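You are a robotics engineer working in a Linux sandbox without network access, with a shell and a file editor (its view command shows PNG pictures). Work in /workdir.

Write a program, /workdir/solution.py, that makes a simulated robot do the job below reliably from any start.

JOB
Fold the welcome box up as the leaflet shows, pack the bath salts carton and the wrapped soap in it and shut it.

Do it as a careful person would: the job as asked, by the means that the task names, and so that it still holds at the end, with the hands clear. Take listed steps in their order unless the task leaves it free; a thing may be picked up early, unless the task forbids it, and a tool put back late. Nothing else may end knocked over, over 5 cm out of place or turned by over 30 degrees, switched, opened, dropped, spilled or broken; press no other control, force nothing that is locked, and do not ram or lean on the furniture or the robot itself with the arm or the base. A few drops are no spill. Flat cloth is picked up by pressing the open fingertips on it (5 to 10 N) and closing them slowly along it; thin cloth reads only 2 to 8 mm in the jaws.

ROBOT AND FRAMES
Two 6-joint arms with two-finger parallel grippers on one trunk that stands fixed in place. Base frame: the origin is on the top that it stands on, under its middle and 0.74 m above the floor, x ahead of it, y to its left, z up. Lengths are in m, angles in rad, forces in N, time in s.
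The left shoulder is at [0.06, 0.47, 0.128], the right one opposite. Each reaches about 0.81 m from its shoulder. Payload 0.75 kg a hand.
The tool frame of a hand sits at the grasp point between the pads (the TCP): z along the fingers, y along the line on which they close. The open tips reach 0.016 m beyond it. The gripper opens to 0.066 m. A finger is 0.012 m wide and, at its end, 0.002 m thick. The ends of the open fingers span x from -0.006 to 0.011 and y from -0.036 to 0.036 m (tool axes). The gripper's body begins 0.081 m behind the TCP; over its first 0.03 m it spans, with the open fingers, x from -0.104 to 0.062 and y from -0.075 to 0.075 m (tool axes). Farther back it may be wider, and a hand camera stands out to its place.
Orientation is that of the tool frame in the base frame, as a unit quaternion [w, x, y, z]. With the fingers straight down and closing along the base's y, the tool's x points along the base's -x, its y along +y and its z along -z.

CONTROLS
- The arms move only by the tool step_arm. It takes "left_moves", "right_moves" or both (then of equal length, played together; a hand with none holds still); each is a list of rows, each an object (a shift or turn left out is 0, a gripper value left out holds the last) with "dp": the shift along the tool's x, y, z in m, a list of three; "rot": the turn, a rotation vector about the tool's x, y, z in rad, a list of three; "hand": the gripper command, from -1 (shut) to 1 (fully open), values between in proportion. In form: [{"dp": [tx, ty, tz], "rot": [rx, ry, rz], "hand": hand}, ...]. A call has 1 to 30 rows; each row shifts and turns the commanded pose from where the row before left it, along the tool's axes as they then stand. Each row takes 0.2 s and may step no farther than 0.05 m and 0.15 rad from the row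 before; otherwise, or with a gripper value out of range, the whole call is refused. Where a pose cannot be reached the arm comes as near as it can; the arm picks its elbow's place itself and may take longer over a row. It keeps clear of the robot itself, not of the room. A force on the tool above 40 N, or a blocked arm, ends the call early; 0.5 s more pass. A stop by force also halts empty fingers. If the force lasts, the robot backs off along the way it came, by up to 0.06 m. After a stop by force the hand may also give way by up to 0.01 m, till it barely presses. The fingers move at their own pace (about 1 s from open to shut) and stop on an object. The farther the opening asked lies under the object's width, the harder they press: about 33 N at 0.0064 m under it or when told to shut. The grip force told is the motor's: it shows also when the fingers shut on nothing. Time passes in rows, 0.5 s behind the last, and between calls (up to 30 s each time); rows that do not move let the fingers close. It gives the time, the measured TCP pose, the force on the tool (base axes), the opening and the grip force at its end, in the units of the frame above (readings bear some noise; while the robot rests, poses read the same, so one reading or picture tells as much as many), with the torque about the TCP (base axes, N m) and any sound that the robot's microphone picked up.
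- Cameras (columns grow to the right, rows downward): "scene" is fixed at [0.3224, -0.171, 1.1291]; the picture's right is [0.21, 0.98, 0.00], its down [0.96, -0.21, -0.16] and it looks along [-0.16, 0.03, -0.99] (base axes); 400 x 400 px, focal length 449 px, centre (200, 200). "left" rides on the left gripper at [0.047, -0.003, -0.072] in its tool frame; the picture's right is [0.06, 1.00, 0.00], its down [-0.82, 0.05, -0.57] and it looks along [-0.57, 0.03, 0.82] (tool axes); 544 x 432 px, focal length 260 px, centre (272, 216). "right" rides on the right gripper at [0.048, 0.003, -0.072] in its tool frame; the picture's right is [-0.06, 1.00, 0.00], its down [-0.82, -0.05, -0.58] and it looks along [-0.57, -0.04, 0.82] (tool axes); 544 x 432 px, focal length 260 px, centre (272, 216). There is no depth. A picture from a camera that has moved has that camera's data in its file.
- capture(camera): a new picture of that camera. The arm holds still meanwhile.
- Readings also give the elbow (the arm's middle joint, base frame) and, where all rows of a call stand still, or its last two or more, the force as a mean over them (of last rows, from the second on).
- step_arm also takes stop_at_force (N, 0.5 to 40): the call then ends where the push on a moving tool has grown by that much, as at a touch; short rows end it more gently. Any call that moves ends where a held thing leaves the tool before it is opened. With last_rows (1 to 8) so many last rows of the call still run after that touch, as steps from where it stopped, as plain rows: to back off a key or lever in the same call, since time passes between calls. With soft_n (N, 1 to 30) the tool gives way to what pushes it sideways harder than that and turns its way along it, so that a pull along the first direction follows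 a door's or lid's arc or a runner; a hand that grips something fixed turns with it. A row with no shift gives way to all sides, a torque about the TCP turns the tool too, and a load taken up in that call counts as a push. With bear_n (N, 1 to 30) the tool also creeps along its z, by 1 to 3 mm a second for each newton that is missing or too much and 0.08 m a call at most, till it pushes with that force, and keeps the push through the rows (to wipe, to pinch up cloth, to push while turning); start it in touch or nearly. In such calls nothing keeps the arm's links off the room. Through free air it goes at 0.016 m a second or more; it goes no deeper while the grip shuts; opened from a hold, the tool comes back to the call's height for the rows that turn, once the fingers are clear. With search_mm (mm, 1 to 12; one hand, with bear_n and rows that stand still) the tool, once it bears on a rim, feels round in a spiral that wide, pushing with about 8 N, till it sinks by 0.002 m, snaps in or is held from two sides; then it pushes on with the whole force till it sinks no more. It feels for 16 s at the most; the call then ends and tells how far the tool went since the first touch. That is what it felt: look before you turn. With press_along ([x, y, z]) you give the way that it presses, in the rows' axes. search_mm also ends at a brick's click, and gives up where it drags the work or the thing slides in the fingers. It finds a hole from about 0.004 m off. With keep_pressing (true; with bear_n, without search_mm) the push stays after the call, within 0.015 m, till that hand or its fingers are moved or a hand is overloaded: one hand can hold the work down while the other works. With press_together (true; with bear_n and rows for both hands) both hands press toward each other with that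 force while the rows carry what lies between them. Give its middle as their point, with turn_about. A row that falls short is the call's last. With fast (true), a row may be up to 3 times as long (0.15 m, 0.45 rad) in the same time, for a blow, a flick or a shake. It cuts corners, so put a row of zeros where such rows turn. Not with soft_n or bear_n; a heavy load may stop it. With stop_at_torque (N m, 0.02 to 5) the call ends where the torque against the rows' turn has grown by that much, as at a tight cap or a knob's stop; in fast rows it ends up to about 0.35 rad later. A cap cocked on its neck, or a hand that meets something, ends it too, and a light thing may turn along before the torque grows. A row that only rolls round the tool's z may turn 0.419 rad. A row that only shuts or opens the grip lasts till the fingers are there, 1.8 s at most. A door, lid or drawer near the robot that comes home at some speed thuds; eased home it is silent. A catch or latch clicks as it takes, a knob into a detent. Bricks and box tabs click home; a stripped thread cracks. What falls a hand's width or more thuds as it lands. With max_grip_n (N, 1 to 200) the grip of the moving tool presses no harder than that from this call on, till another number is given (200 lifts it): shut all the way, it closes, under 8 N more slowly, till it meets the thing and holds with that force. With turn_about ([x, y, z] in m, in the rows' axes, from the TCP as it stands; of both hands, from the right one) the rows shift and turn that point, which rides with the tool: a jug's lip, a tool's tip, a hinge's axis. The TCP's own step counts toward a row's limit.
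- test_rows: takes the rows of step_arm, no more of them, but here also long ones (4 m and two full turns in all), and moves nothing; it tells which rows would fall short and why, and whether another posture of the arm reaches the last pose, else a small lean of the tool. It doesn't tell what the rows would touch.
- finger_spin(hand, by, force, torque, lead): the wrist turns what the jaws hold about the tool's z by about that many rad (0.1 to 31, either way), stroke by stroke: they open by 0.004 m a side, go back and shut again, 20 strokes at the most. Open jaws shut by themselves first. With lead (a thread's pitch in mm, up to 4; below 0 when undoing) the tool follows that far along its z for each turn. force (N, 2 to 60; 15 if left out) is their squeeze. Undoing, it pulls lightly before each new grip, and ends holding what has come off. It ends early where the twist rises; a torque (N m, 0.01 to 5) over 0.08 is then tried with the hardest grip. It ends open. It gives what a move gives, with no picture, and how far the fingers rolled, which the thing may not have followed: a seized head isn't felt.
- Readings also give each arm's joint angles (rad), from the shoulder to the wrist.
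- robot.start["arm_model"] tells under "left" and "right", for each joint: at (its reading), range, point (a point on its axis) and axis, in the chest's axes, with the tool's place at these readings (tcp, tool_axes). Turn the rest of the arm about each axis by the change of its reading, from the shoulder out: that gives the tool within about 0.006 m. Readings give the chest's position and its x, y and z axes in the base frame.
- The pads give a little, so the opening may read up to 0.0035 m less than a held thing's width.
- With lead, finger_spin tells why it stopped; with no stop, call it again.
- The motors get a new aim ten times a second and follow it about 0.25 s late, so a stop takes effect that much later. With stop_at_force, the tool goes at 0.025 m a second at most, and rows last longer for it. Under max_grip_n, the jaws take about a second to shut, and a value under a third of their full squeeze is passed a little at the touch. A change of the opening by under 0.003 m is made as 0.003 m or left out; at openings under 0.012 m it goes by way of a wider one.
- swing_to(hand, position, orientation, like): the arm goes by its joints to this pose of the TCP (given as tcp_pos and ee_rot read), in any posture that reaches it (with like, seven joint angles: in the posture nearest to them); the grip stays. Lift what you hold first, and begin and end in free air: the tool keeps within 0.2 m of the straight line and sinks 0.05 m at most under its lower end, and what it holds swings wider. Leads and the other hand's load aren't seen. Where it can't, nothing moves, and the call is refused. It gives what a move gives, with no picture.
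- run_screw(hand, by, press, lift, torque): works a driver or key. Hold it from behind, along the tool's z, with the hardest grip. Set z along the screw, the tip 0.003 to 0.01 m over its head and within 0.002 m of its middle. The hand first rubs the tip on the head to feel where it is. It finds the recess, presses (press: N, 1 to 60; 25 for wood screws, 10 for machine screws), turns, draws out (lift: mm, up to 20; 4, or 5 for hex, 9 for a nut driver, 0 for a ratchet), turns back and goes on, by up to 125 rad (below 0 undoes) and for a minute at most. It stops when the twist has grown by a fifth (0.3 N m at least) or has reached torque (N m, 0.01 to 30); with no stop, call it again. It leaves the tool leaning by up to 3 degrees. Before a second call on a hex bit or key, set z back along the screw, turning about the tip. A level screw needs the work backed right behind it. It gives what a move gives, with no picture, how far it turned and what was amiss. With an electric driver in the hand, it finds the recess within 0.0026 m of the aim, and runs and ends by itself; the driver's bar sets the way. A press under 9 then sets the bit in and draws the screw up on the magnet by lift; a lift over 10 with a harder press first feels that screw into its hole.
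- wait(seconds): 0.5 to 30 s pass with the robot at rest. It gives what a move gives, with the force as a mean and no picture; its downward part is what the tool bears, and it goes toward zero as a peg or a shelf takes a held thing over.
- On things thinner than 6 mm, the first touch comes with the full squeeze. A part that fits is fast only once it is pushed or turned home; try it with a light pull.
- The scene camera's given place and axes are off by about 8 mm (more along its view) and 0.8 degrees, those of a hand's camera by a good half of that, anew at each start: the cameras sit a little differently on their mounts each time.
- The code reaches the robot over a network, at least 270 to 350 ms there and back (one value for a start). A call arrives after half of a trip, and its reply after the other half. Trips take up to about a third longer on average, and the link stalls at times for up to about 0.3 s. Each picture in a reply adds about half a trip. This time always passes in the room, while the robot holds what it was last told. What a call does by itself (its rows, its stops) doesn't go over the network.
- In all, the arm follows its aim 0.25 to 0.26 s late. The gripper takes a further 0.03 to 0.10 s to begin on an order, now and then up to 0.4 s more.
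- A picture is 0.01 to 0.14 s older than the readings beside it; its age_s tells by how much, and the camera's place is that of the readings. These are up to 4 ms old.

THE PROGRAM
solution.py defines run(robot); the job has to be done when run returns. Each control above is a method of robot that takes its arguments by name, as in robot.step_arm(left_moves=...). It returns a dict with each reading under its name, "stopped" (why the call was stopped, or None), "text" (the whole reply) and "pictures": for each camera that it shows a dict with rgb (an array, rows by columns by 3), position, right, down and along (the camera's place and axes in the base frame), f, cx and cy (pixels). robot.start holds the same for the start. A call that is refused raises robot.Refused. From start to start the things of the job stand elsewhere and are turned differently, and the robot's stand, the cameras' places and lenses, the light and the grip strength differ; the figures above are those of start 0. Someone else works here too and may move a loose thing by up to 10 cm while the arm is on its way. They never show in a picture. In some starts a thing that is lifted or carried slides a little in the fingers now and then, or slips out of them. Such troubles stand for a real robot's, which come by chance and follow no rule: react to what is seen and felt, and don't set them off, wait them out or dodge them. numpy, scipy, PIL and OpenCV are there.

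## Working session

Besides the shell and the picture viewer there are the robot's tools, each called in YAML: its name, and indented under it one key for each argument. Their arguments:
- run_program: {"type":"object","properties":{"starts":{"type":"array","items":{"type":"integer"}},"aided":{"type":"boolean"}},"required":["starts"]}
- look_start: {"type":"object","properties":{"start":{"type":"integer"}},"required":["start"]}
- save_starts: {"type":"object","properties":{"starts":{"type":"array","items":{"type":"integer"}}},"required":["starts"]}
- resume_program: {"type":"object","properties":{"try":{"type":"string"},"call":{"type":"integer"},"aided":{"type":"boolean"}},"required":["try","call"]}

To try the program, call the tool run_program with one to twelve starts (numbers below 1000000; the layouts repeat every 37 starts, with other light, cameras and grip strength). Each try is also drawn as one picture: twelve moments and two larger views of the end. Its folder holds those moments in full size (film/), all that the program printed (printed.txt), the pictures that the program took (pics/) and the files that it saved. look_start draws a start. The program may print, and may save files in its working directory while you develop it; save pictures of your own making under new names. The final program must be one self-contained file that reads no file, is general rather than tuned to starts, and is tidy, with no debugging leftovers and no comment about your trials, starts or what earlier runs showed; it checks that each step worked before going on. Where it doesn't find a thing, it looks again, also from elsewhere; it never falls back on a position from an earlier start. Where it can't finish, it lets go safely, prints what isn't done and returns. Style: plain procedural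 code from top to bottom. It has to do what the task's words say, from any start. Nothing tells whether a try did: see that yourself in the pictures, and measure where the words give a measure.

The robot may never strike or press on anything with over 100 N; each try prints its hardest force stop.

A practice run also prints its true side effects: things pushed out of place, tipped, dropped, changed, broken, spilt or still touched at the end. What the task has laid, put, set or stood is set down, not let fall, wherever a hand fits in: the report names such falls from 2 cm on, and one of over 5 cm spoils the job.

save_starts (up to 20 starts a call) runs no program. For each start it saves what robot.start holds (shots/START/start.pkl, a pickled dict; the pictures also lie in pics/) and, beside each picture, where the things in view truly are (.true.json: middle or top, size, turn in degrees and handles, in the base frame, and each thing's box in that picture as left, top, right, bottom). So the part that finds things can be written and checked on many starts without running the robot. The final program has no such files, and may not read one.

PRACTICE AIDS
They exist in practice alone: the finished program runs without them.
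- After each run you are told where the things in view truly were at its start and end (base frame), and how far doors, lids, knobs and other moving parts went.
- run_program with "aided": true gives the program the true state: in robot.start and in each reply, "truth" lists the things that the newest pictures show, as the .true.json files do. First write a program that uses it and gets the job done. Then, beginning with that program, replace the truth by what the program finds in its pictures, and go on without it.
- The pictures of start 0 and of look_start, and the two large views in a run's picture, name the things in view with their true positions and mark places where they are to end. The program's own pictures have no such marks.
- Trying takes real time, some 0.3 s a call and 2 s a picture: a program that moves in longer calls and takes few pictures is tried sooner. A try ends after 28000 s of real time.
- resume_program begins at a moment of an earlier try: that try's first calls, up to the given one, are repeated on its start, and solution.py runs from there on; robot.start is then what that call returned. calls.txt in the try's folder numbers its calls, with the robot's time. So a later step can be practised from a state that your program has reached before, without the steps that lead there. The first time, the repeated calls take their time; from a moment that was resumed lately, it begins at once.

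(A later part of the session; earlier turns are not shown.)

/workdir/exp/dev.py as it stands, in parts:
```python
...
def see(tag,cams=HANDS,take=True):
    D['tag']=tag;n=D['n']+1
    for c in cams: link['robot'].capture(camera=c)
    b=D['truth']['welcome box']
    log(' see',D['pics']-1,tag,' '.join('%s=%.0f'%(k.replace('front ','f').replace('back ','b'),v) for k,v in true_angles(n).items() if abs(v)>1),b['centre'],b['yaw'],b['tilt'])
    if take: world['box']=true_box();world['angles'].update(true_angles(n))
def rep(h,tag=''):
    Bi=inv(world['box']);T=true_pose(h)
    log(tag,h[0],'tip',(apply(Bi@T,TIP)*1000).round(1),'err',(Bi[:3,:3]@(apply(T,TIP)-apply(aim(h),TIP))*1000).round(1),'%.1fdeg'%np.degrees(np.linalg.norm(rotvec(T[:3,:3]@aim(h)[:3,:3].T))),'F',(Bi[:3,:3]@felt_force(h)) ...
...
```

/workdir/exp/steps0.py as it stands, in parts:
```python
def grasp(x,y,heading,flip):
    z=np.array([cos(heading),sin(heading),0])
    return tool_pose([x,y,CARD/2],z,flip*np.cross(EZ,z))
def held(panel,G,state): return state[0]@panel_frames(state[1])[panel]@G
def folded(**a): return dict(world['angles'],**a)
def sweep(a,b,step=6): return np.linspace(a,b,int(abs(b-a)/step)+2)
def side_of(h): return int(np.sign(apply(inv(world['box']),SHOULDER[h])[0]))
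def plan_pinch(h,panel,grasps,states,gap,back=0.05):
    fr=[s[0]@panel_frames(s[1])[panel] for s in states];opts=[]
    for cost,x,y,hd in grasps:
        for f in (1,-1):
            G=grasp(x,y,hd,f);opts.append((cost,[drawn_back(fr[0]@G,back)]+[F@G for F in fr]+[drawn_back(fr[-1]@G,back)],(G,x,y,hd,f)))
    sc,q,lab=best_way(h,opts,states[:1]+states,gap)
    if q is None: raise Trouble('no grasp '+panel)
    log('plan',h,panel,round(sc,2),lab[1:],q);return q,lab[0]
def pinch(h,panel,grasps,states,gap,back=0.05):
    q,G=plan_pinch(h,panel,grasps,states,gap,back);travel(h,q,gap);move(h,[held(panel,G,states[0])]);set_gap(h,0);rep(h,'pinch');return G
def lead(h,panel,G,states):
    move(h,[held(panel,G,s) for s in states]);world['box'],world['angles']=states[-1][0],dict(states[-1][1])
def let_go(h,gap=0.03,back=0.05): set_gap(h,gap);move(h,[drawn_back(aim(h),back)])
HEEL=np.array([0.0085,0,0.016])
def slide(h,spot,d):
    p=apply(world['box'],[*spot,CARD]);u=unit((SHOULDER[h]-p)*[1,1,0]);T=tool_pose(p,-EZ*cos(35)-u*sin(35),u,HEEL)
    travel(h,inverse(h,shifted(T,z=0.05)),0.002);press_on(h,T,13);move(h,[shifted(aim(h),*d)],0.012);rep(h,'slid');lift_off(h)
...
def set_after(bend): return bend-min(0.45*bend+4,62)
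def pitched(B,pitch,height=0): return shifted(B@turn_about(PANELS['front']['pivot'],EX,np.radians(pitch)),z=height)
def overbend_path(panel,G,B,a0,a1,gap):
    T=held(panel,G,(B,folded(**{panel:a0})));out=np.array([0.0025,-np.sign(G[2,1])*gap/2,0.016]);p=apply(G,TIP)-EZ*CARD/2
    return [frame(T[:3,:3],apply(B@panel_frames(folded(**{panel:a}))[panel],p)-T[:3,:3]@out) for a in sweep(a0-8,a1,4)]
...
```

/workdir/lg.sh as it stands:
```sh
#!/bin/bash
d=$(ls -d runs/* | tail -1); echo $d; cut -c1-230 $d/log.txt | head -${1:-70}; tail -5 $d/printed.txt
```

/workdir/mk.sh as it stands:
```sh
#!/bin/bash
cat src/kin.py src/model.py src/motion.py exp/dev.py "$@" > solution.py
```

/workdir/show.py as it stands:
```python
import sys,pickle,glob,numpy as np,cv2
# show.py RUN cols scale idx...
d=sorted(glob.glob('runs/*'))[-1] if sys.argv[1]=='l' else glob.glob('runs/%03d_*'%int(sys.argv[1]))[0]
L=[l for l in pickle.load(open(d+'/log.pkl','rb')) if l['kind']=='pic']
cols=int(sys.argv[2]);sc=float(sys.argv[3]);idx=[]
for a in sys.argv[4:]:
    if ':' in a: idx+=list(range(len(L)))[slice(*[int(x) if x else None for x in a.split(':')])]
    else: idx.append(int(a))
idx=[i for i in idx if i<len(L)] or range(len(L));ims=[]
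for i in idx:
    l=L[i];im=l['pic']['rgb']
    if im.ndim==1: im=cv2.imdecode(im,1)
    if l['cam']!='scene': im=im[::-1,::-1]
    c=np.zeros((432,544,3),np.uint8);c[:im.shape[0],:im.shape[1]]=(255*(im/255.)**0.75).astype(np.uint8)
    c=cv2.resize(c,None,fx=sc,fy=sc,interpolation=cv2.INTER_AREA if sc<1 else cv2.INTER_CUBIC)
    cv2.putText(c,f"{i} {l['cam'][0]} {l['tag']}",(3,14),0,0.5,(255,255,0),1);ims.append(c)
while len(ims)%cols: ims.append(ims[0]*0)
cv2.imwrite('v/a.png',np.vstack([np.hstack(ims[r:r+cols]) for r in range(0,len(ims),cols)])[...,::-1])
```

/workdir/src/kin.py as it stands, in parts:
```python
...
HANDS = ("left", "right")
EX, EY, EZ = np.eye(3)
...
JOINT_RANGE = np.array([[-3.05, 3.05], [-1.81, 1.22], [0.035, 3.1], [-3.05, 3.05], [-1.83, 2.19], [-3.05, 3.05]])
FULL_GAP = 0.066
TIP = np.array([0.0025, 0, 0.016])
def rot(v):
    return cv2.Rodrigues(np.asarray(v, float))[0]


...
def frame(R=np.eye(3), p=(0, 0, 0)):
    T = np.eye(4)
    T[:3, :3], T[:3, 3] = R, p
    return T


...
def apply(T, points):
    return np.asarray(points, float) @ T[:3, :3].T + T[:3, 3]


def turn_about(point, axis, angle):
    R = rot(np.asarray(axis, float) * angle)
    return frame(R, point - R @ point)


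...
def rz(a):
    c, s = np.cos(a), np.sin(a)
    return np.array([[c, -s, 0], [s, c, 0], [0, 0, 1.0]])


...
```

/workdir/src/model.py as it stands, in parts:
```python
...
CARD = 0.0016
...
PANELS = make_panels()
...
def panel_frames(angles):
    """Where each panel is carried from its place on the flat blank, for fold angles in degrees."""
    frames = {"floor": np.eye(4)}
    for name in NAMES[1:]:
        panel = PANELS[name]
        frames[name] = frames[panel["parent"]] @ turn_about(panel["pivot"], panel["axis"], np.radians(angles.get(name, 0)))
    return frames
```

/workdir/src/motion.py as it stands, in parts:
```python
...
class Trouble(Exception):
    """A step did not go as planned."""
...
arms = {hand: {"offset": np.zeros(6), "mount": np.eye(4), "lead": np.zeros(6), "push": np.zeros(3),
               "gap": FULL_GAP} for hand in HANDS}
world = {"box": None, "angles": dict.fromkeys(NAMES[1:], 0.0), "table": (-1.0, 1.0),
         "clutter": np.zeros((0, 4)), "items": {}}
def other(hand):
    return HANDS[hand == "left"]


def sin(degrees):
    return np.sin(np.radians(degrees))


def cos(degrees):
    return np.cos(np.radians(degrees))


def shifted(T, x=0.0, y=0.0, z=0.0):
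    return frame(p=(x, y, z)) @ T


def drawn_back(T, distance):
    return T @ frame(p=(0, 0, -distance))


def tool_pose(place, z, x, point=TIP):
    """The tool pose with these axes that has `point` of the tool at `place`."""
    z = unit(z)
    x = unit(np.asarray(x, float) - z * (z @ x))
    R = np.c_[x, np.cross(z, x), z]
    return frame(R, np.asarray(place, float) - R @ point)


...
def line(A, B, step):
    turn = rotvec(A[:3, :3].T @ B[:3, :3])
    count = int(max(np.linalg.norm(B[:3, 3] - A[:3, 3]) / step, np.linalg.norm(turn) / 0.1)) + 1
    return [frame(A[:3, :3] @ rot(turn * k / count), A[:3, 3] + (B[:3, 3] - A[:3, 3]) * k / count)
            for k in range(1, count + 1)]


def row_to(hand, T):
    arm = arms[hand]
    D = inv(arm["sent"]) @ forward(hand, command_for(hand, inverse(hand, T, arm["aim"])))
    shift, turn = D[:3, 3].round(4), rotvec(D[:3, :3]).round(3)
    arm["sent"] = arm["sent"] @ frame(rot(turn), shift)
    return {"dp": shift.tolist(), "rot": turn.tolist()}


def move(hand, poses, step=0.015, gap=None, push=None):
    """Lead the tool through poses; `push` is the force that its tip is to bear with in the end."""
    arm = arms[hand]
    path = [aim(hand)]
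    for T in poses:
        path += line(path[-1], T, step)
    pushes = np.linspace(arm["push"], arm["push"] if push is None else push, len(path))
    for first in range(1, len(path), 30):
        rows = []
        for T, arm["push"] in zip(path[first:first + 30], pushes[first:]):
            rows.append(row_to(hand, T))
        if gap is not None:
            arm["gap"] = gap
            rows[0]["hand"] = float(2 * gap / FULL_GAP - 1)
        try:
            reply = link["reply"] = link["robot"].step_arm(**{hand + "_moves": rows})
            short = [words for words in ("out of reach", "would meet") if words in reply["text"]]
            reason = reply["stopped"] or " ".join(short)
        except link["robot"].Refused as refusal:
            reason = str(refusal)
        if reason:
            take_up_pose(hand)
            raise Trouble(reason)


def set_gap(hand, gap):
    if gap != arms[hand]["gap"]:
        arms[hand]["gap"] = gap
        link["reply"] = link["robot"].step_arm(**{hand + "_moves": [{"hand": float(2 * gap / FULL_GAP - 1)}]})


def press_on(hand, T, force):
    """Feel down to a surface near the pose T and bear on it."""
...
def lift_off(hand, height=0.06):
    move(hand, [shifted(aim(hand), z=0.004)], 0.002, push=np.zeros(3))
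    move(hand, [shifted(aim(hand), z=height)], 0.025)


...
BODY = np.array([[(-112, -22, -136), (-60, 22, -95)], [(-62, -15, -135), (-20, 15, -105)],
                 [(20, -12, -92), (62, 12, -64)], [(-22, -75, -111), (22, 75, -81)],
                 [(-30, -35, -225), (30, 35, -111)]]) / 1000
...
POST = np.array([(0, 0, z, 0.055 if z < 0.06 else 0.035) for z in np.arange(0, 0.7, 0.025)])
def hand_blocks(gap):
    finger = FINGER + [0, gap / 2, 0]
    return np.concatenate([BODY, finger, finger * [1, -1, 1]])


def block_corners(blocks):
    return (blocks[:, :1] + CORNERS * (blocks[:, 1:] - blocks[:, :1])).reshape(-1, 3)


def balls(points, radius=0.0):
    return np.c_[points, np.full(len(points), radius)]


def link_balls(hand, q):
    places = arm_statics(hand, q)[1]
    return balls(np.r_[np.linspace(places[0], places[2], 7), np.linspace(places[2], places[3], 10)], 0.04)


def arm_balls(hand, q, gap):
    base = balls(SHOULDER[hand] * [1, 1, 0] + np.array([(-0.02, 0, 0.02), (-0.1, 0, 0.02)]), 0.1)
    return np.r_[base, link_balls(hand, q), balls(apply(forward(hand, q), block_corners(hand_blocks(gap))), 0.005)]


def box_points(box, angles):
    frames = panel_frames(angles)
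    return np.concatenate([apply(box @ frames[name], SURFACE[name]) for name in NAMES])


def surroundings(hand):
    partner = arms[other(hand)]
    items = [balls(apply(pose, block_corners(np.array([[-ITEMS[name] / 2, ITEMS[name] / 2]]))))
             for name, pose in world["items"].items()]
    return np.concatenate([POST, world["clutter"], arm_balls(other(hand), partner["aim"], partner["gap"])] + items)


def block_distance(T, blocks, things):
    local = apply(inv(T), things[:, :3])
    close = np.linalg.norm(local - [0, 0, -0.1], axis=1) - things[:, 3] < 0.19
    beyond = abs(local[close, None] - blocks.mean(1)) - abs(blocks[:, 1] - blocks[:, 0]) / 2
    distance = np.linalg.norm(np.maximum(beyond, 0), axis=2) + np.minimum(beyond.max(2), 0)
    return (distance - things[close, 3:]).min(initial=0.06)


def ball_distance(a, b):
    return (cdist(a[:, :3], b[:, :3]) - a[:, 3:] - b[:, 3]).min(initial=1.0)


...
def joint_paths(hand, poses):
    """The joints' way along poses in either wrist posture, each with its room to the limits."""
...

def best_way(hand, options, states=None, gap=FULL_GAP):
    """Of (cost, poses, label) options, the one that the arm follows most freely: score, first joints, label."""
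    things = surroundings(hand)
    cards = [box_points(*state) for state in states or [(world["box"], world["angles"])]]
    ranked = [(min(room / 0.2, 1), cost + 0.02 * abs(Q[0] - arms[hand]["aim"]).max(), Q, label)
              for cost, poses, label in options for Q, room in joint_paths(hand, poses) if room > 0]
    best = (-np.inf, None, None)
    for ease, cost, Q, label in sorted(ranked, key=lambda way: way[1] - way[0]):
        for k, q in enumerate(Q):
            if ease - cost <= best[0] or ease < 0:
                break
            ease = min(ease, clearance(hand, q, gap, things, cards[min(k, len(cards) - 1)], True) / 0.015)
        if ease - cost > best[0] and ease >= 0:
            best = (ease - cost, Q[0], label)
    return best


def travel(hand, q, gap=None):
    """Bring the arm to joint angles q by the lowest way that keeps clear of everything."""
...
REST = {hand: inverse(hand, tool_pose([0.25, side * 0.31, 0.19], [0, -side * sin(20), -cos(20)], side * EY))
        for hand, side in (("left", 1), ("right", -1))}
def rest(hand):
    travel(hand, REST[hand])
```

View /workdir/v/a.png

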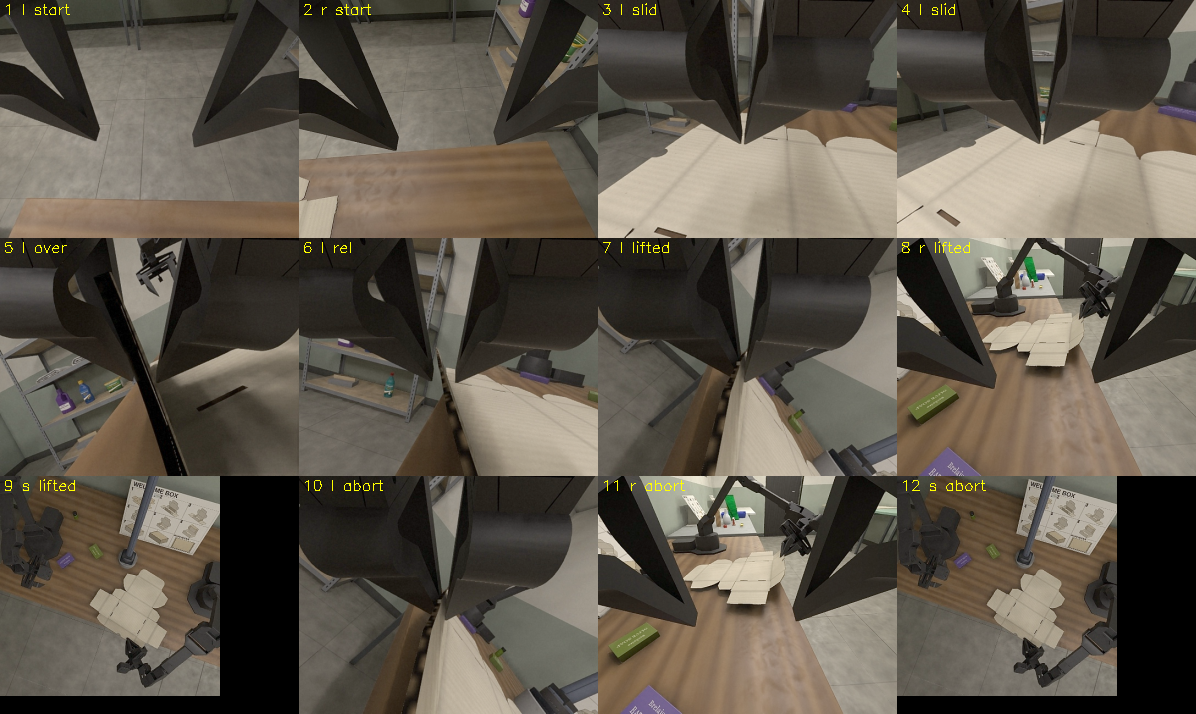

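```bash
cd /workdir && cat > off.py <<'E'
for f in ['src/kin.py','src/model.py','src/motion.py','exp/dev.py','exp/steps0.py']: exec(open(f).read())
log=print
for h in HANDS: arms[h]['aim']=REST[h]
def why(h,poses,states=None,gap=0.03):
    out=[]
    for Q,room in joint_paths(h,poses):
        lim=np.minimum((Q-JOINT_RANGE[:,0]).min(0),(JOINT_RANGE[:,1]-Q).min(0));t='j%d %.2f el%.2f s%.2f'%(lim.argmin(),lim.min(),Q[:,2].min()-0.45,abs(Q[:,4]).min()-0.2)
        out.append(t)
    c=[]
    for k,(q,T) in enumerate(zip(Q,poses)):
        card=balls(box_points(*(states[min(k,len(states)-1)] if states else (world['box'],world['angles']))))
        c.append([apply(T,block_corners(BODY))[:,2].min(),block_distance(T,hand_blocks(gap),POST),block_distance(T,hand_blocks(gap),surroundings(h)[len(POST):])]+[block_distance(T,BODY[i:i+1],card) for i in range(5)]+[ball_distance(link_balls(h,q),card)])
    return ' | '.join(out)+'  '+' '.join('%s%d@%d'%(n,v*1000,k) for n,v,k in zip(['tab','post','oth','d405:','brk','cam','rail','mot','arm'],np.min(c,0),np.argmin(c,0)) if v<0.015)
E
cat > t1.py <<'E'
exec(open('off.py').read())
for g,s,Z in (('right',-1,frame(rz(np.radians(90)),[0.25,0,0])),('left',-1,frame(rz(np.radians(-90)),[0.2,0,0]))):
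  St=[(pitched(Z,20,0.07),folded(front=60,back=-12))]*2+[(pitched(Z,p,0.03),folded(front=80)) for p in (30,40,50)]+[(pitched(Z,p),folded(front=80,back=a-p)) for p,a in zip(np.linspace(55,0,6),np.linspace(55,90,6))]+[(Z,folded(front=80,back=a)) for a in sweep(96,141)]
  for x,y,al in ((0.112,0.095,30),(0.112,0.095,36),(0.108,0.097,42),(0.1,0.095,50)):
    for f in (1,-1):
        G=grasp(s*x,y,-90-s*al,f);P=[held('back',G,t) for t in St];P[0]=drawn_back(P[0],0.05)
        print(g,al,f,why(g,P,St))
E
python3 t1.py
```

```text
right 30 1 j5 -1.33 el1.46 s0.19 | j3 -1.09 el1.46 s0.19  tab12@19 cam-12@1
right 30 -1 j2 0.65 el1.44 s0.20 | j5 -1.32 el1.44 s0.20  tab13@19 d405:-1@8 rail13@14
right 36 1 j5 -1.51 el1.55 s0.04 | j3 -1.19 el1.55 s0.04  tab7@19 cam-9@1
right 36 -1 j2 0.55 el1.53 s0.05 | j5 -1.48 el1.53 s0.05  tab9@19 d405:11@18
right 42 1 j5 -1.94 el1.61 s-0.10 | j3 -1.51 el1.61 s-0.10  tab3@19 cam-5@15 rail13@19
right 42 -1 j2 0.47 el1.59 s-0.08 | j5 -1.89 el1.59 s-0.08  tab5@19
right 50 1 j3 -1.83 el1.70 s-0.07 | j5 -1.68 el1.70 s-0.07  tab-5@19 cam0@12 rail0@19
right 50 -1 j3 -1.83 el1.68 s-0.09 | j2 0.37 el1.68 s-0.09  tab-3@19 rail3@19
left 30 1 j5 -1.54 el0.91 s-0.04 | j3 -2.05 el0.91 s-0.04  tab12@19 cam-12@2
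left 30 -1 j4 0.20 el0.88 s-0.03 | j3 -2.03 el0.88 s-0.03  tab13@19 d405:-1@6 rail13@2
left 36 1 j4 0.28 el1.04 s-0.16 | j4 -0.08 el1.04 s-0.16  tab7@19 cam-9@1
left 36 -1 j4 0.28 el1.02 s-0.16 | j4 -0.08 el1.02 s-0.16  tab9@19 d405:11@8
left 42 1 j3 -0.76 el1.16 s-0.01 | j5 -1.40 el1.16 s-0.01  tab3@19 cam-5@2 rail13@19
left 42 -1 j5 -1.42 el1.13 s-0.03 | j4 0.00 el1.13 s-0.03  tab5@19
left 50 1 j3 -0.43 el1.32 s0.22 | j5 -1.20 el1.32 s0.22  tab-5@19 cam0@12 rail0@19
left 50 -1 j5 -1.21 el1.30 s0.20 | j4 0.11 el1.30 s0.20  tab-3@19 rail3@19
```

```bash
cd /workdir && cat > exp/f3.py <<'E'
def main():
    for h in HANDS: rest(h)
    h='left';s=1
    for k in range(3):
        p=apply(world['box'],[s*0.045,-0.1128,0])
        if p[0]>0.405: break
        slide(h,[0.04,0.04],[0.37+0.06-p[0],0.14-p[1],0]);see('slid',[h])
    B=world['box'];St=[(B,folded(front=t)) for t in sweep(20,115)]
    G=pinch(h,'front',[(abs(al)*0.003,s*0.045,-0.093,90+s*al) for al in range(-20,70,10)],St,0.066)
    F=frame(rz(np.radians(75)),[0.3,0.1,0])
    lead(h,'front',G,St+[(B,folded(front=t)) for t in sweep(110,60)]+[(F,folded(front=60))]);let_go(h,0.03,0.04);see('rel',[h])
    B=world['box'];St=[(B,folded(front=t)) for t in [*sweep(world['angles']['front'],142),*sweep(136,80)]];Up=[(pitched(B,25,0.06),folded(front=55,back=-12,lid=-8))]
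    G=pinch(h,'front',[(abs(al)*0.003,s*0.045,-0.096,90+s*al) for al in range(-20,45,5)],St+Up,0.03,0.035)
    lead(h,'front',G,St[:16]);rep(h);see('over',[h],False);lead(h,'front',G,St[16:]+Up)
    see('lifted',['left','right','scene'],False);log(D['truth'].get('left back ear')['centre'],apply(held('back',np.eye(4),Up[0]),[-0.109,0.085,0]))
    g=other(h);Z=frame(rz(np.radians(90)),[0.25,0,0])
    St=Up+[(T,folded(front=80)) for T in line(pitched(F,25,0.05),pitched(shifted(Z,x=0.03),55,0.03),0.05)]+[(pitched(Z,p),folded(front=80,back=a-p)) for p,a in zip(np.linspace(55,0,10),np.linspace(55,90,10))]+[(Z,folded(front=80,back=a)) for a in sweep(96,141)]
    G=pinch(g,'back',[(0,-s*0.112,0.095,-90+s*al) for al in (33,36,39)],St,0.066);see('both',HANDS,False)
    let_go(h,0.066);rest(h);see('one',HANDS,False)
    lead(g,'back',G,St);rep(g);see('141',HANDS,False);lead(g,'back',G,[(Z,folded(back=a)) for a in sweep(135,80)]);let_go(g,0.03,0.05);rest(g);see('end')
E
./mk.sh exp/steps0.py exp/f3.py
```

```text
(no output)
```

run_program:
  starts: [12]
  aided: true

```text
start 12: the program ran to its end; ended at 85 s after 50 calls; force stops 0; side effects: hk gift front is still touched; picture: runs/030_start12/film.png
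truly, at the start (base frame, m): welcome box middle [0.215, 0.034, 0.001], turned 98.0 degrees; bath salts carton middle [0.115, -0.314, 0.009], turned -32.0 degrees; welcome box inside top [0.212, 0.034, 0.002], turned 98.0 degrees; wrapped soap middle [0.015, -0.176, 0.009], turned -127.0 degrees; welcome box left inner wall middle [0.24, -0.14, 0.001], turned to 0.0 degrees (shut 90.0, open 0.0); welcome box left wall top middle [0.236, -0.11, 0.001], turned to 0.0 degrees (shut 90.0, open 0.0); welcome box left outer wall middle [0.231, -0.079, 0.001], turned to -0.0 degrees (shut 90.0, open 0.0); welcome box right inner wall middle [0.191, 0.208, 0.001], turned to 0.0 degrees (shut 90.0, open 0.0); welcome box left front ear middle [0.313, -0.061, 0.001], turned to -0.0 degrees (shut 90.0, open 0.0); welcome box right front ear middle [0.283, 0.153, 0.001], turned to -0.0 degrees (shut 90.0, open 0.0); welcome box left back ear middle [0.148, -0.084, 0.001], turned to 0.0 degrees (shut 90.0, open 0.0); welcome box right wall top middle [0.195, 0.178, 0.001], turned to 0.0 degrees (shut 90.0, open 0.0)
truly, at the end (base frame, m): welcome box middle [0.301, 0.094, 0.051], turned 77.0 degrees; bath salts carton middle [0.115, -0.314, 0.009], turned -32.0 degrees; welcome box inside top [0.297, 0.095, 0.051], turned 77.0 degrees; wrapped soap middle [0.015, -0.176, 0.009], turned -127.0 degrees; welcome box right front ear middle [0.402, 0.181, 0.074], turned to -1.3 degrees (shut 90.0, open 0.0); welcome box front wall middle [0.378, 0.076, 0.075], turned to 21.1 degrees (shut 90.0, open 0.0); welcome box right outer wall middle [0.327, 0.205, 0.051], turned to 0.7 degrees (shut 90.0, open 0.0); welcome box right wall top middle [0.334, 0.235, 0.052], turned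 to 0.1 degrees (shut 90.0, open 0.0); welcome box right inner wall middle [0.34, 0.265, 0.052], turned to 0.0 degrees (shut 90.0, open 0.0); welcome box left front ear middle [0.353, -0.029, 0.074], turned to -1.3 degrees (shut 90.0, open 0.0); welcome box right back ear middle [0.246, 0.217, 0.037], turned to 1.2 degrees (shut 90.0, open 0.0); welcome box back wall middle [0.22, 0.112, 0.036], turned to -0.5 degrees (shut 90.0, open 0.0); welcome box left outer wall middle [0.275, -0.018, 0.051], turned to 0.1 degrees (shut 90.0, open 0.0); welcome box left wall top middle [0.268, -0.048, 0.051], turned to 0.0 degrees (shut 90.0, open 0.0); welcome box left back ear middle [0.197, 0.007, 0.036], turned to 0.5 degrees (shut 90.0, open 0.0); welcome box left inner wall middle [0.261, -0.077, 0.051], turned to -0.1 degrees (shut 90.0, open 0.0)
truly, parts that move: welcome box left inner wall turns from 90 (shut) to 0 (open) degrees: 0 at the start, -0.1 to 0 on the way, -0.1 at the end; welcome box left wall top turns from 90 (shut) to 0 (open) degrees: 0 at the start, -0.1 to 0 on the way, 0 at the end; welcome box left outer wall turns from 90 (shut) to 0 (open) degrees: -0 at the start, -0.1 to 0.2 on the way, 0.1 at the end; welcome box right inner wall turns from 90 (shut) to 0 (open) degrees: 0 at the start, 0 to 0 on the way, 0 at the end; welcome box left front ear turns from 90 (shut) to 0 (open) degrees: -0 at the start, -2.7 to 0.5 on the way, -1.3 at the end; welcome box right front ear turns from 90 (shut) to 0 (open) degrees: -0 at the start, -2.7 to -0 on the way, -1.3 at the end; welcome box left back ear turns from 90 (shut) to 0 (open) degrees: 0 at the start, 0 to 0.5 on the way, 0.5 at the end; welcome box right wall top turns from 90 (shut) to 0 (open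) degrees: 0 at the start, 0 to 0.1 on the way, 0.1 at the end
```

```bash
cd /workdir && ./lg.sh 80; python3 show.py l 4 0.55 -12:
```

```text
runs/030_start12
5  see 2 start  [0.215, 0.034, 0.001] 98.0 0
19 slid l tip [ 60.  -54.3   4.5] err [-5.2 21.2 -1.5] 3.0deg F [ 1.  8. 16.] gap 1.6 0.0
22  see 3 slid  [0.303, 0.065, 0.001] 97.0 0
22 plan left front 0.48 (0.045, -0.093, 140, -1) [-0.271  0.854  1.482  1.92  -1.609 -2.067]
28 pinch l tip [ 44.9 -90.2  12. ] err [-0.1  0.6 -1.5] 0.6deg F [ 1. -1.  2.] gap 1.6 29.6
33  see 4 rel front=56 [0.298, 0.098, 0.001] 76.0 0
33 plan left front -0.02 (0.045, -0.096, 130, 1) [-0.43   0.717  1.278 -0.791  1.587 -1.807]
40 pinch l tip [ 45.1 -77.4  32.1] err [ 0.1  1.1 -1.8] 0.3deg F [1. 2. 2.] gap 1.6 29.7
42  l tip [ 45.  -25.5  26. ] err [ 0.  -1.   0.6] 0.5deg F [-1. -0.  2.] gap 1.6 29.8
43  see 5 over front=141 fear+=-3 fear-=-3 [0.301, 0.096, 0.002] 77.0 0
47  see 8 lifted front=24 fear+=-1 bear+=1 fear-=-1 [0.3, 0.094, 0.054] 77.0 7
47 [0.196, 0.007, 0.044] [0.2   0.01  0.114]
47 k',[(0,-s*0.112,0.095,-90+s*al) for al in (33,36,39)],St,0.066);see('both',HANDS,False)
  File "solution.py", line 577, in pinch
    q,G=plan_pinch(h,panel,grasps,states,gap,back);travel(h,q,gap);move(h,[held(panel,G,states[0])]);set_gap(h,0);rep(h,'pinch');return G
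        ~~~~~~~~~~^^^^^^^^^^^^^^^^^^^^^^^^^^^^^^^^
  File "solution.py", line 574, in plan_pinch
    if q is None: raise Trouble('no grasp '+panel)
                  ^^^^^^^^^^^^^^^^^^^^^^^^^^^^^^^^
<run_path>.Trouble: no grasp back

50  see 11 abort front=21 fear+=-1 bear+=1 fear-=-1 [0.301, 0.094, 0.051] 77.0 10
```

View /workdir/v/a.png

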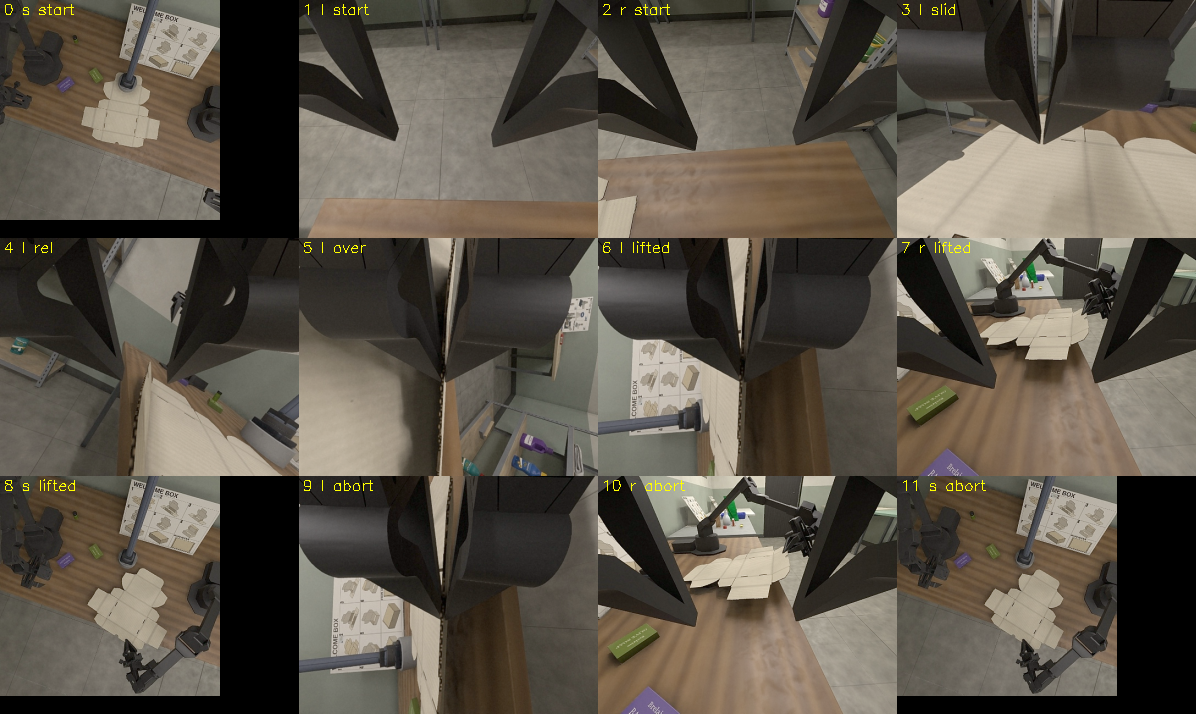

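```bash
cd /workdir
cat >> off.py <<'E'
def leaflet(x0,y0,y1,sg=1):
    return balls(np.array([(x0+sg*0.36*z,y,z) for z in np.arange(0,0.27,0.026) for y in np.arange(y0,y1+.01,0.03)]),0.005)
def pose(x,y,yaw): return frame(rz(np.radians(yaw)),[x,y,0])
E
cat >> exp/steps0.py <<'E'
def tipped(B,f): return B@turn_about(PANELS['back']['pivot'],EX,-np.radians(f))
E
cat > t1.py <<'E'
exec(open('off.py').read())
for name,h,Fs,cl,tab in (('B','left',[(0.3,0.1,75),(0.33,0.02,90),(0.3,0.12,90),(0.3,0.0,60),(0.3,-0.05,110)],leaflet(-0.08,-0.1,0.35,-1),(-.3,.37)),('A','right',[(0.08,-0.14,-135),(0.1,-0.14,-120),(0.1,-0.17,-90),(0.06,-0.2,-60),(0.05,-0.21,-45),(0.14,0.12,-90),(0.14,0.05,-70),(0.19,0.0,-50)],leaflet(0.34,-0.43,0.0),(-.08,.6))):
  world['clutter']=cl;world['table']=tab
  for F_ in Fs:
    F=pose(*F_);St=[(tipped(F,f),folded(back=f,front=np.interp(f,[0,141],[56,146])-f)) for f in np.linspace(0,141,14)]
    room=min(ball_distance(balls(box_points(*s)[::3]),np.r_[POST,cl,arm_balls('right',REST['right'],0)[:2]]) for s in St)
    for h in HANDS:
      world['box']=F;s=side_of(h);out=[]
      for x in (0.045,-0.03):
        for al in (-20,0,20,40,55):
          opts=[(0,[drawn_back(held('front',G,St[0]),0.04)]+[held('front',G,t) for t in St],f) for f in (1,-1) for G in [grasp(s*x,-0.093,90+s*al,f)]]
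          sc,q,f=best_way(h,opts,St[:1]+St,0.03)
          if q is not None and sc>0.2: out.append('%d/%d(%.1f)'%(x*1000,al,sc))
      print(name,F_,'room %d'%(room*1000),h,' '.join(out))
E
time python3 t1.py
```

```text
B (0.3, 0.1, 75) room 27 left 45/20(0.8)
B (0.3, 0.1, 75) room 27 right 
B (0.33, 0.02, 90) room 1 left 45/40(0.4)
B (0.33, 0.02, 90) room 1 right 
B (0.3, 0.12, 90) room 7 left 45/0(1.0) 45/20(1.0) 45/40(0.5) -30/40(0.2)
B (0.3, 0.12, 90) room 7 right 
B (0.3, 0.0, 60) room 9 left 
B (0.3, 0.0, 60) room 9 right 
B (0.3, -0.05, 110) room 12 left 
B (0.3, -0.05, 110) room 12 right 
A (0.08, -0.14, -135) room 3 left 
A (0.08, -0.14, -135) room 3 right 
A (0.1, -0.14, -120) room 0 left 
A (0.1, -0.14, -120) room 0 right 45/20(0.5)
A (0.1, -0.17, -90) room -8 left 
A (0.1, -0.17, -90) room -8 right 
A (0.06, -0.2, -60) room -52 left 
A (0.06, -0.2, -60) room -52 right 
A (0.05, -0.21, -45) room -42 left 
A (0.05, -0.21, -45) room -42 right 
A (0.14, 0.12, -90) room 2 left 45/0(0.7) 45/20(1.0) 45/40(0.5) -30/40(0.2)
A (0.14, 0.12, -90) room 2 right 
A (0.14, 0.05, -70) room 2 left 
A (0.14, 0.05, -70) room 2 right 
A (0.19, 0.0, -50) room -2 left 
A (0.19, 0.0, -50) room -2 right 
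real	0m5.760s
user	0m4.671s
sys	0m0.257s
```

```bash
cd /workdir && python3 - <<'E'
s=open('src/motion.py').read()
s=s.replace('''def best_way(hand, options, states=None, gap=FULL_GAP):''','''def best_way(hand, options, cards, gap):''').replace('''    cards = [box_points(*state) for state in states or [(world["box"], world["angles"])]]
''','')
s=s.replace('''def move(hand, poses, step=0.015, gap=None, push=None):
    """Lead the tool through poses; `push` is the force that its tip is to bear with in the end."""''','''def move(hand, poses, step=0.015, gap=None, push=None):
    """Lead the tool through poses, while the opening and the tip's push change evenly to new values."""''')
s=s.replace('''    for first in range(1, len(path), 30):
        rows = []
        for T, arm["push"] in zip(path[first:first + 30], pushes[first:]):
            rows.append(row_to(hand, T))
        if gap is not None:
            arm["gap"] = gap
            rows[0]["hand"] = float(2 * gap / FULL_GAP - 1)
''','''    gaps = np.linspace(arm["gap"], arm["gap"] if gap is None else gap, len(path))
    for first in range(1, len(path), 30):
        rows = []
        for T, arm["push"], arm["gap"] in zip(path[first:first + 30], pushes[first:], gaps[first:]):
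            rows.append(row_to(hand, T))
            if gap is not None:
                rows[-1]["hand"] = grip_value(arm["gap"])
''').replace('''[{"hand": float(2 * gap / FULL_GAP - 1)}]''','''[{"hand": grip_value(gap)}]''').replace('''def move(hand''','''def grip_value(gap):
    return float(np.clip(2 * gap / FULL_GAP - 1, -1, 1))


def move(hand''')
open('src/motion.py','w').write(s)
s=open('exp/steps0.py').read()
s=s.replace("best_way(h,opts,states[:1]+states,gap)","best_way(h,opts,[box_points(*t) for t in states[:1]+states],gap)")
s=s[:s.index('def overbend_path')]+'''
def tipped(B,f): return B@turn_about(PANELS['back']['pivot'],EX,-np.radians(f))
def leaning(place,s,lean,azimuth,roll=0,point=TIP):
    out=np.array([s*cos(azimuth),sin(azimuth),0]);z=-out*sin(lean)-EZ*cos(lean)
    return tool_pose(place,z,rot(z*np.radians(s*roll))@(out*cos(lean)-EZ*sin(lean)),point)
def hold_down(h,spots,azimuths,states,extra=np.zeros((0,3)),F=8):
    s=side_of(h);B=world['box'];card=np.concatenate([box_points(*t) for t in states]+[extra])
    opts=[(0.05*k,[shifted(T,z=0.05),T],(T,spot,az,ln)) for k,spot in enumerate(spots) for az in azimuths for ln in (25,38) for T in [B@leaning([s*spot[0],spot[1],CARD],s,ln,az,0,HEEL)]]
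    sc,q,lab=best_way(h,opts,[box_points(*states[0]),card],0.002)
    if q is None: raise Trouble('no hold')
    log('hold',h,round(sc,2),lab[1:]);travel(h,q,0.002);press_on(h,lab[0],F)
def push_path(panel,spot,s,angles,start,end,turned=None):
    out=[]
    for a,o in zip(angles,np.linspace(start,end,len(angles))):
        F=panel_frames(folded(**{turned or panel:a}))[panel];T=leaning(apply(F,[*spot,0]),s,*o);n=-F[:3,2]
        out.append(world['box']@shifted(T,*n*(abs(n@T[:3,:2])@[0.0085,0.003])))
    return out
def push_fold(h,panel,spot,a0,a1,ways,turned=None,lead=12):
    s=side_of(h);name=turned or panel;A=[*sweep(a0-lead,a1,8),*sweep(a1-8,set_after(a1)-15,8)];opts=[]
    for k,(o0,o1) in enumerate(ways):
        n=len(sweep(a0-lead,a1,8));P=push_path(panel,spot,s,A[:n],o0,o1,turned);P+=[T for T,a in zip(P[-2::-1],A[n-2::-1]) if a>set_after(a1)-22]
        P=[drawn_back(P[0],0.05)]+P+[drawn_back(P[-1],0.06)];opts.append((0.03*k,P,(P,o0,o1)))
    now=[a0]+[max(a,a0) for a in A[:n]]+[max(a,set_after(a1)) for a in A[n-2::-1]]
    sc,q,lab=best_way(h,opts,[box_points(world['box'],folded(**{name:a})) for a in now],0.002)
    if q is None: raise Trouble('no push '+panel)
    log('push',h,panel,round(sc,2),lab[1:]);travel(h,q,0.002);P=lab[0];move(h,P[1:n+1],0.025);see('max',HANDS,False);move(h,P[n+1:],0.025);world['angles'][name]=set_after(a1);see('set')
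'''
open('exp/steps0.py','w').write(s)
E
cat > exp/f4.py <<'E'
def main():
    for h in HANDS: rest(h)
    h='left';s=1;g=other(h)
    for k in range(3):
        p=apply(world['box'],[s*0.045,-0.1128,0])
        if p[0]>0.405: break
        slide(h,[0.04,0.04],[0.37+0.06-p[0],0.14-p[1],0]);see('slid',[h])
    B=world['box'];St=[(B,folded(front=t)) for t in sweep(20,115)]
    G=pinch(h,'front',[(abs(al)*0.003,s*0.045,-0.093,90+s*al) for al in range(-20,70,10)],St,0.066)
    F=frame(rz(np.radians(75)),[0.3,0.1,0])
    lead(h,'front',G,St+[(B,folded(front=t)) for t in sweep(110,60)]+[(F,folded(front=60))]);let_go(h,0.03,0.04);see('rel',[h])
    B=world['box'];c0=world['angles']['front'];St=[(tipped(B,f),folded(back=f,front=np.interp(f,[0,105],[c0,120])-f)) for f in sweep(0,105)]
    G=pinch(h,'front',[(abs(al)*0.003,s*0.045,-0.093,90+s*al) for al in range(-20,55,10)],St,0.03,0.035)
    hold_down(g,[(0.04,0.098),(0.065,0.098)],(20,45,70,90),St[::3],np.concatenate([apply(held('front',G,t),block_corners(BODY)) for t in St[::3]]))
    lead(h,'front',G,St);rep(h);see('tipped',['scene',h],False);lead(h,'front',G,St[:7:-1]);lift_off(g);rest(g)
    lead(h,'front',G,[(b,dict(a,back=45)) for b,a in St[7::-1]]);see('down',HANDS,False)
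    Z=frame(rz(np.radians(90)),[0.3,0,0]);lead(h,'front',G,[(Z,folded())]);let_go(h);rest(h);see('station')
    hold_down(g,[(0.165,-0.02)],(0,-25),[(world['box'],folded(back=a)) for a in (45,90,120,143)])
    push_fold(h,'front',(s*0.035,-0.102),world['angles']['front'],146,[((45,-70),(30,-30)),((45,-50),(30,-10))],lead=20)
    push_fold(h,'tuck',(s*0.045,0.235),world['angles']['back'],143,[((85,a),(75,a)) for a in (10,0,20)],'back',8)
    push_fold(h,'front ear+',(s*0.123,-0.078),0,150,[((30,a),(33,b)) for a in (-30,0) for b in (0,-15)],lead=25)
    push_fold(h,'back ear+',(s*0.123,0.076),0,152,[((45,a),(45,b)) for a in (15,0,-15) for b in (-20,-40,-55)],lead=25)
    rest(h);lift_off(g);rest(g);see('half')
    h,g,s=g,h,-s
    hold_down(g,[(0.125,0.0)],(0,-25),[(world['box'],folded())])
    push_fold(h,'front ear-',(s*0.123,-0.078),0,150,[((30,a),(33,b)) for a in (-30,0) for b in (0,-15)],lead=25)
    push_fold(h,'back ear-',(s*0.123,0.076),0,152,[((45,a),(45,b)) for a in (15,0,-15) for b in (-20,-40,-55)],lead=25)
    rest(h);lift_off(g);rest(g);see('ears')
E
./mk.sh exp/steps0.py exp/f4.py
```

```text
(no output)
```

run_program:
  starts: [12]
  aided: true

```text
start 12: the program ran to its end; ended at 69 s after 42 calls; force stops 0; side effects: hk gift front is still touched; picture: runs/031_start12/film.png
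truly, at the start (base frame, m): welcome box middle [0.215, 0.034, 0.001], turned 98.0 degrees; bath salts carton middle [0.115, -0.314, 0.009], turned -32.0 degrees; welcome box inside top [0.212, 0.034, 0.002], turned 98.0 degrees; wrapped soap middle [0.015, -0.176, 0.009], turned -127.0 degrees; welcome box left inner wall middle [0.24, -0.14, 0.001], turned to 0.0 degrees (shut 90.0, open 0.0); welcome box left wall top middle [0.236, -0.11, 0.001], turned to 0.0 degrees (shut 90.0, open 0.0); welcome box left outer wall middle [0.231, -0.079, 0.001], turned to -0.0 degrees (shut 90.0, open 0.0); welcome box right inner wall middle [0.191, 0.208, 0.001], turned to 0.0 degrees (shut 90.0, open 0.0); welcome box left front ear middle [0.313, -0.061, 0.001], turned to -0.0 degrees (shut 90.0, open 0.0); welcome box right front ear middle [0.283, 0.153, 0.001], turned to -0.0 degrees (shut 90.0, open 0.0); welcome box left back ear middle [0.148, -0.084, 0.001], turned to 0.0 degrees (shut 90.0, open 0.0); welcome box right wall top middle [0.195, 0.178, 0.001], turned to 0.0 degrees (shut 90.0, open 0.0)
truly, at the end (base frame, m): welcome box middle [0.3, 0.099, 0.001], turned 76.0 degrees; bath salts carton middle [0.115, -0.314, 0.009], turned -32.0 degrees; welcome box inside top [0.296, 0.1, 0.002], turned 76.0 degrees; wrapped soap middle [0.015, -0.176, 0.009], turned -127.0 degrees; welcome box front wall middle [0.37, 0.081, 0.024], turned to 55.8 degrees (shut 90.0, open 0.0); welcome box right front ear middle [0.395, 0.186, 0.024], turned to 0.0 degrees (shut 90.0, open 0.0); welcome box right outer wall middle [0.328, 0.21, 0.002], turned to 0.6 degrees (shut 90.0, open 0.0); welcome box right wall top middle [0.335, 0.24, 0.002], turned to 0.0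 degrees (shut 90.0, open 0.0); welcome box left front ear middle [0.343, -0.023, 0.023], turned to 0.4 degrees (shut 90.0, open 0.0); welcome box right inner wall middle [0.343, 0.269, 0.002], turned to 0.0 degrees (shut 90.0, open 0.0); welcome box back wall middle [0.218, 0.119, 0.001], turned to 0.0 degrees (shut 90.0, open 0.0); welcome box right back ear middle [0.246, 0.223, 0.001], turned to 0.6 degrees (shut 90.0, open 0.0); welcome box left outer wall middle [0.272, -0.012, 0.001], turned to 0.4 degrees (shut 90.0, open 0.0); welcome box left wall top middle [0.265, -0.042, 0.001], turned to -0.1 degrees (shut 90.0, open 0.0); welcome box left back ear middle [0.193, 0.014, 0.001], turned to 0.4 degrees (shut 90.0, open 0.0); welcome box left inner wall middle [0.257, -0.072, 0.001], turned to -0.1 degrees (shut 90.0, open 0.0)
truly, parts that move: welcome box left inner wall turns from 90 (shut) to 0 (open) degrees: 0 at the start, -0.1 to 0 on the way, -0.1 at the end; welcome box left wall top turns from 90 (shut) to 0 (open) degrees: 0 at the start, -0.2 to 0 on the way, -0.1 at the end; welcome box left outer wall turns from 90 (shut) to 0 (open) degrees: -0 at the start, -0 to 0.4 on the way, 0.4 at the end; welcome box right inner wall turns from 90 (shut) to 0 (open) degrees: 0 at the start, 0 to 0 on the way, 0 at the end; welcome box left front ear turns from 90 (shut) to 0 (open) degrees: -0 at the start, -0 to 0.4 on the way, 0.4 at the end; welcome box right front ear turns from 90 (shut) to 0 (open) degrees: -0 at the start, -0 to -0 on the way, 0 at the end; welcome box left back ear turns from 90 (shut) to 0 (open) degrees: 0 at the start, 0 to 0.4 on the way, 0.4 at the end; welcome box right wall top turns from 90 (shut) to 0 (open) degrees: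 0 at the start, 0 to 0 on the way, 0 at the end
```

```bash
cd /workdir && ./lg.sh 80; python3 show.py l 4 0.55 -8:
```

```text
runs/031_start12
5  see 2 start  [0.215, 0.034, 0.001] 98.0 0
20 slid l tip [ 59.1 -57.5   4.8] err [-6.1 18.   0.7] 2.4deg F [ 2.  7. 16.] gap 1.6 0.2
23  see 3 slid  [0.304, 0.063, 0.001] 97.0 0
23 plan left front 0.48 (0.045, -0.093, 140, -1) [-0.275  0.857  1.474  1.917 -1.609 -2.072]
29 pinch l tip [ 44.5 -89.   10.5] err [-0.5  1.7 -3. ] 1.4deg F [ 0. -0.  4.] gap 1.6 30.3
34  see 4 rel front=56 [0.3, 0.099, 0.001] 76.0 0
34 plan left front 0.88 (0.045, -0.093, 100, -1) [-0.626  0.964  0.653 -0.414  1.994  1.055]
39 pinch l tip [ 46.2 -77.4  32.9] err [ 1.2 -0.6  1.5] 0.4deg F [-3. -7.  0.] gap 1.4 29.9
39 ~~^^
  File "solution.py", line 632, in main
    hold_down(g,[(0.04,0.098),(0.065,0.098)],(20,45,70,90),St[::3],np.concatenate([apply(held('front',G,t),block_corners(BODY)) for t in St[::3]]))
    ~~~~~~~~~^^^^^^^^^^^^^^^^^^^^^^^^^^^^^^^^^^^^^^^^^^^^^^^^^^^^^^^^^^^^^^^^^^^^^^^^^^^^^^^^^^^^^^^^^^^^^^^^^^^^^^^^^^^^^^^^^^^^^^^^^^^^^^^^^^^^^^
  File "solution.py", line 602, in hold_down
    if q is None: raise Trouble('no hold')
                  ^^^^^^^^^^^^^^^^^^^^^^^^
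<run_path>.Trouble: no hold

42  see 7 abort front=56 [0.3, 0.099, 0.001] 76.0 0
```

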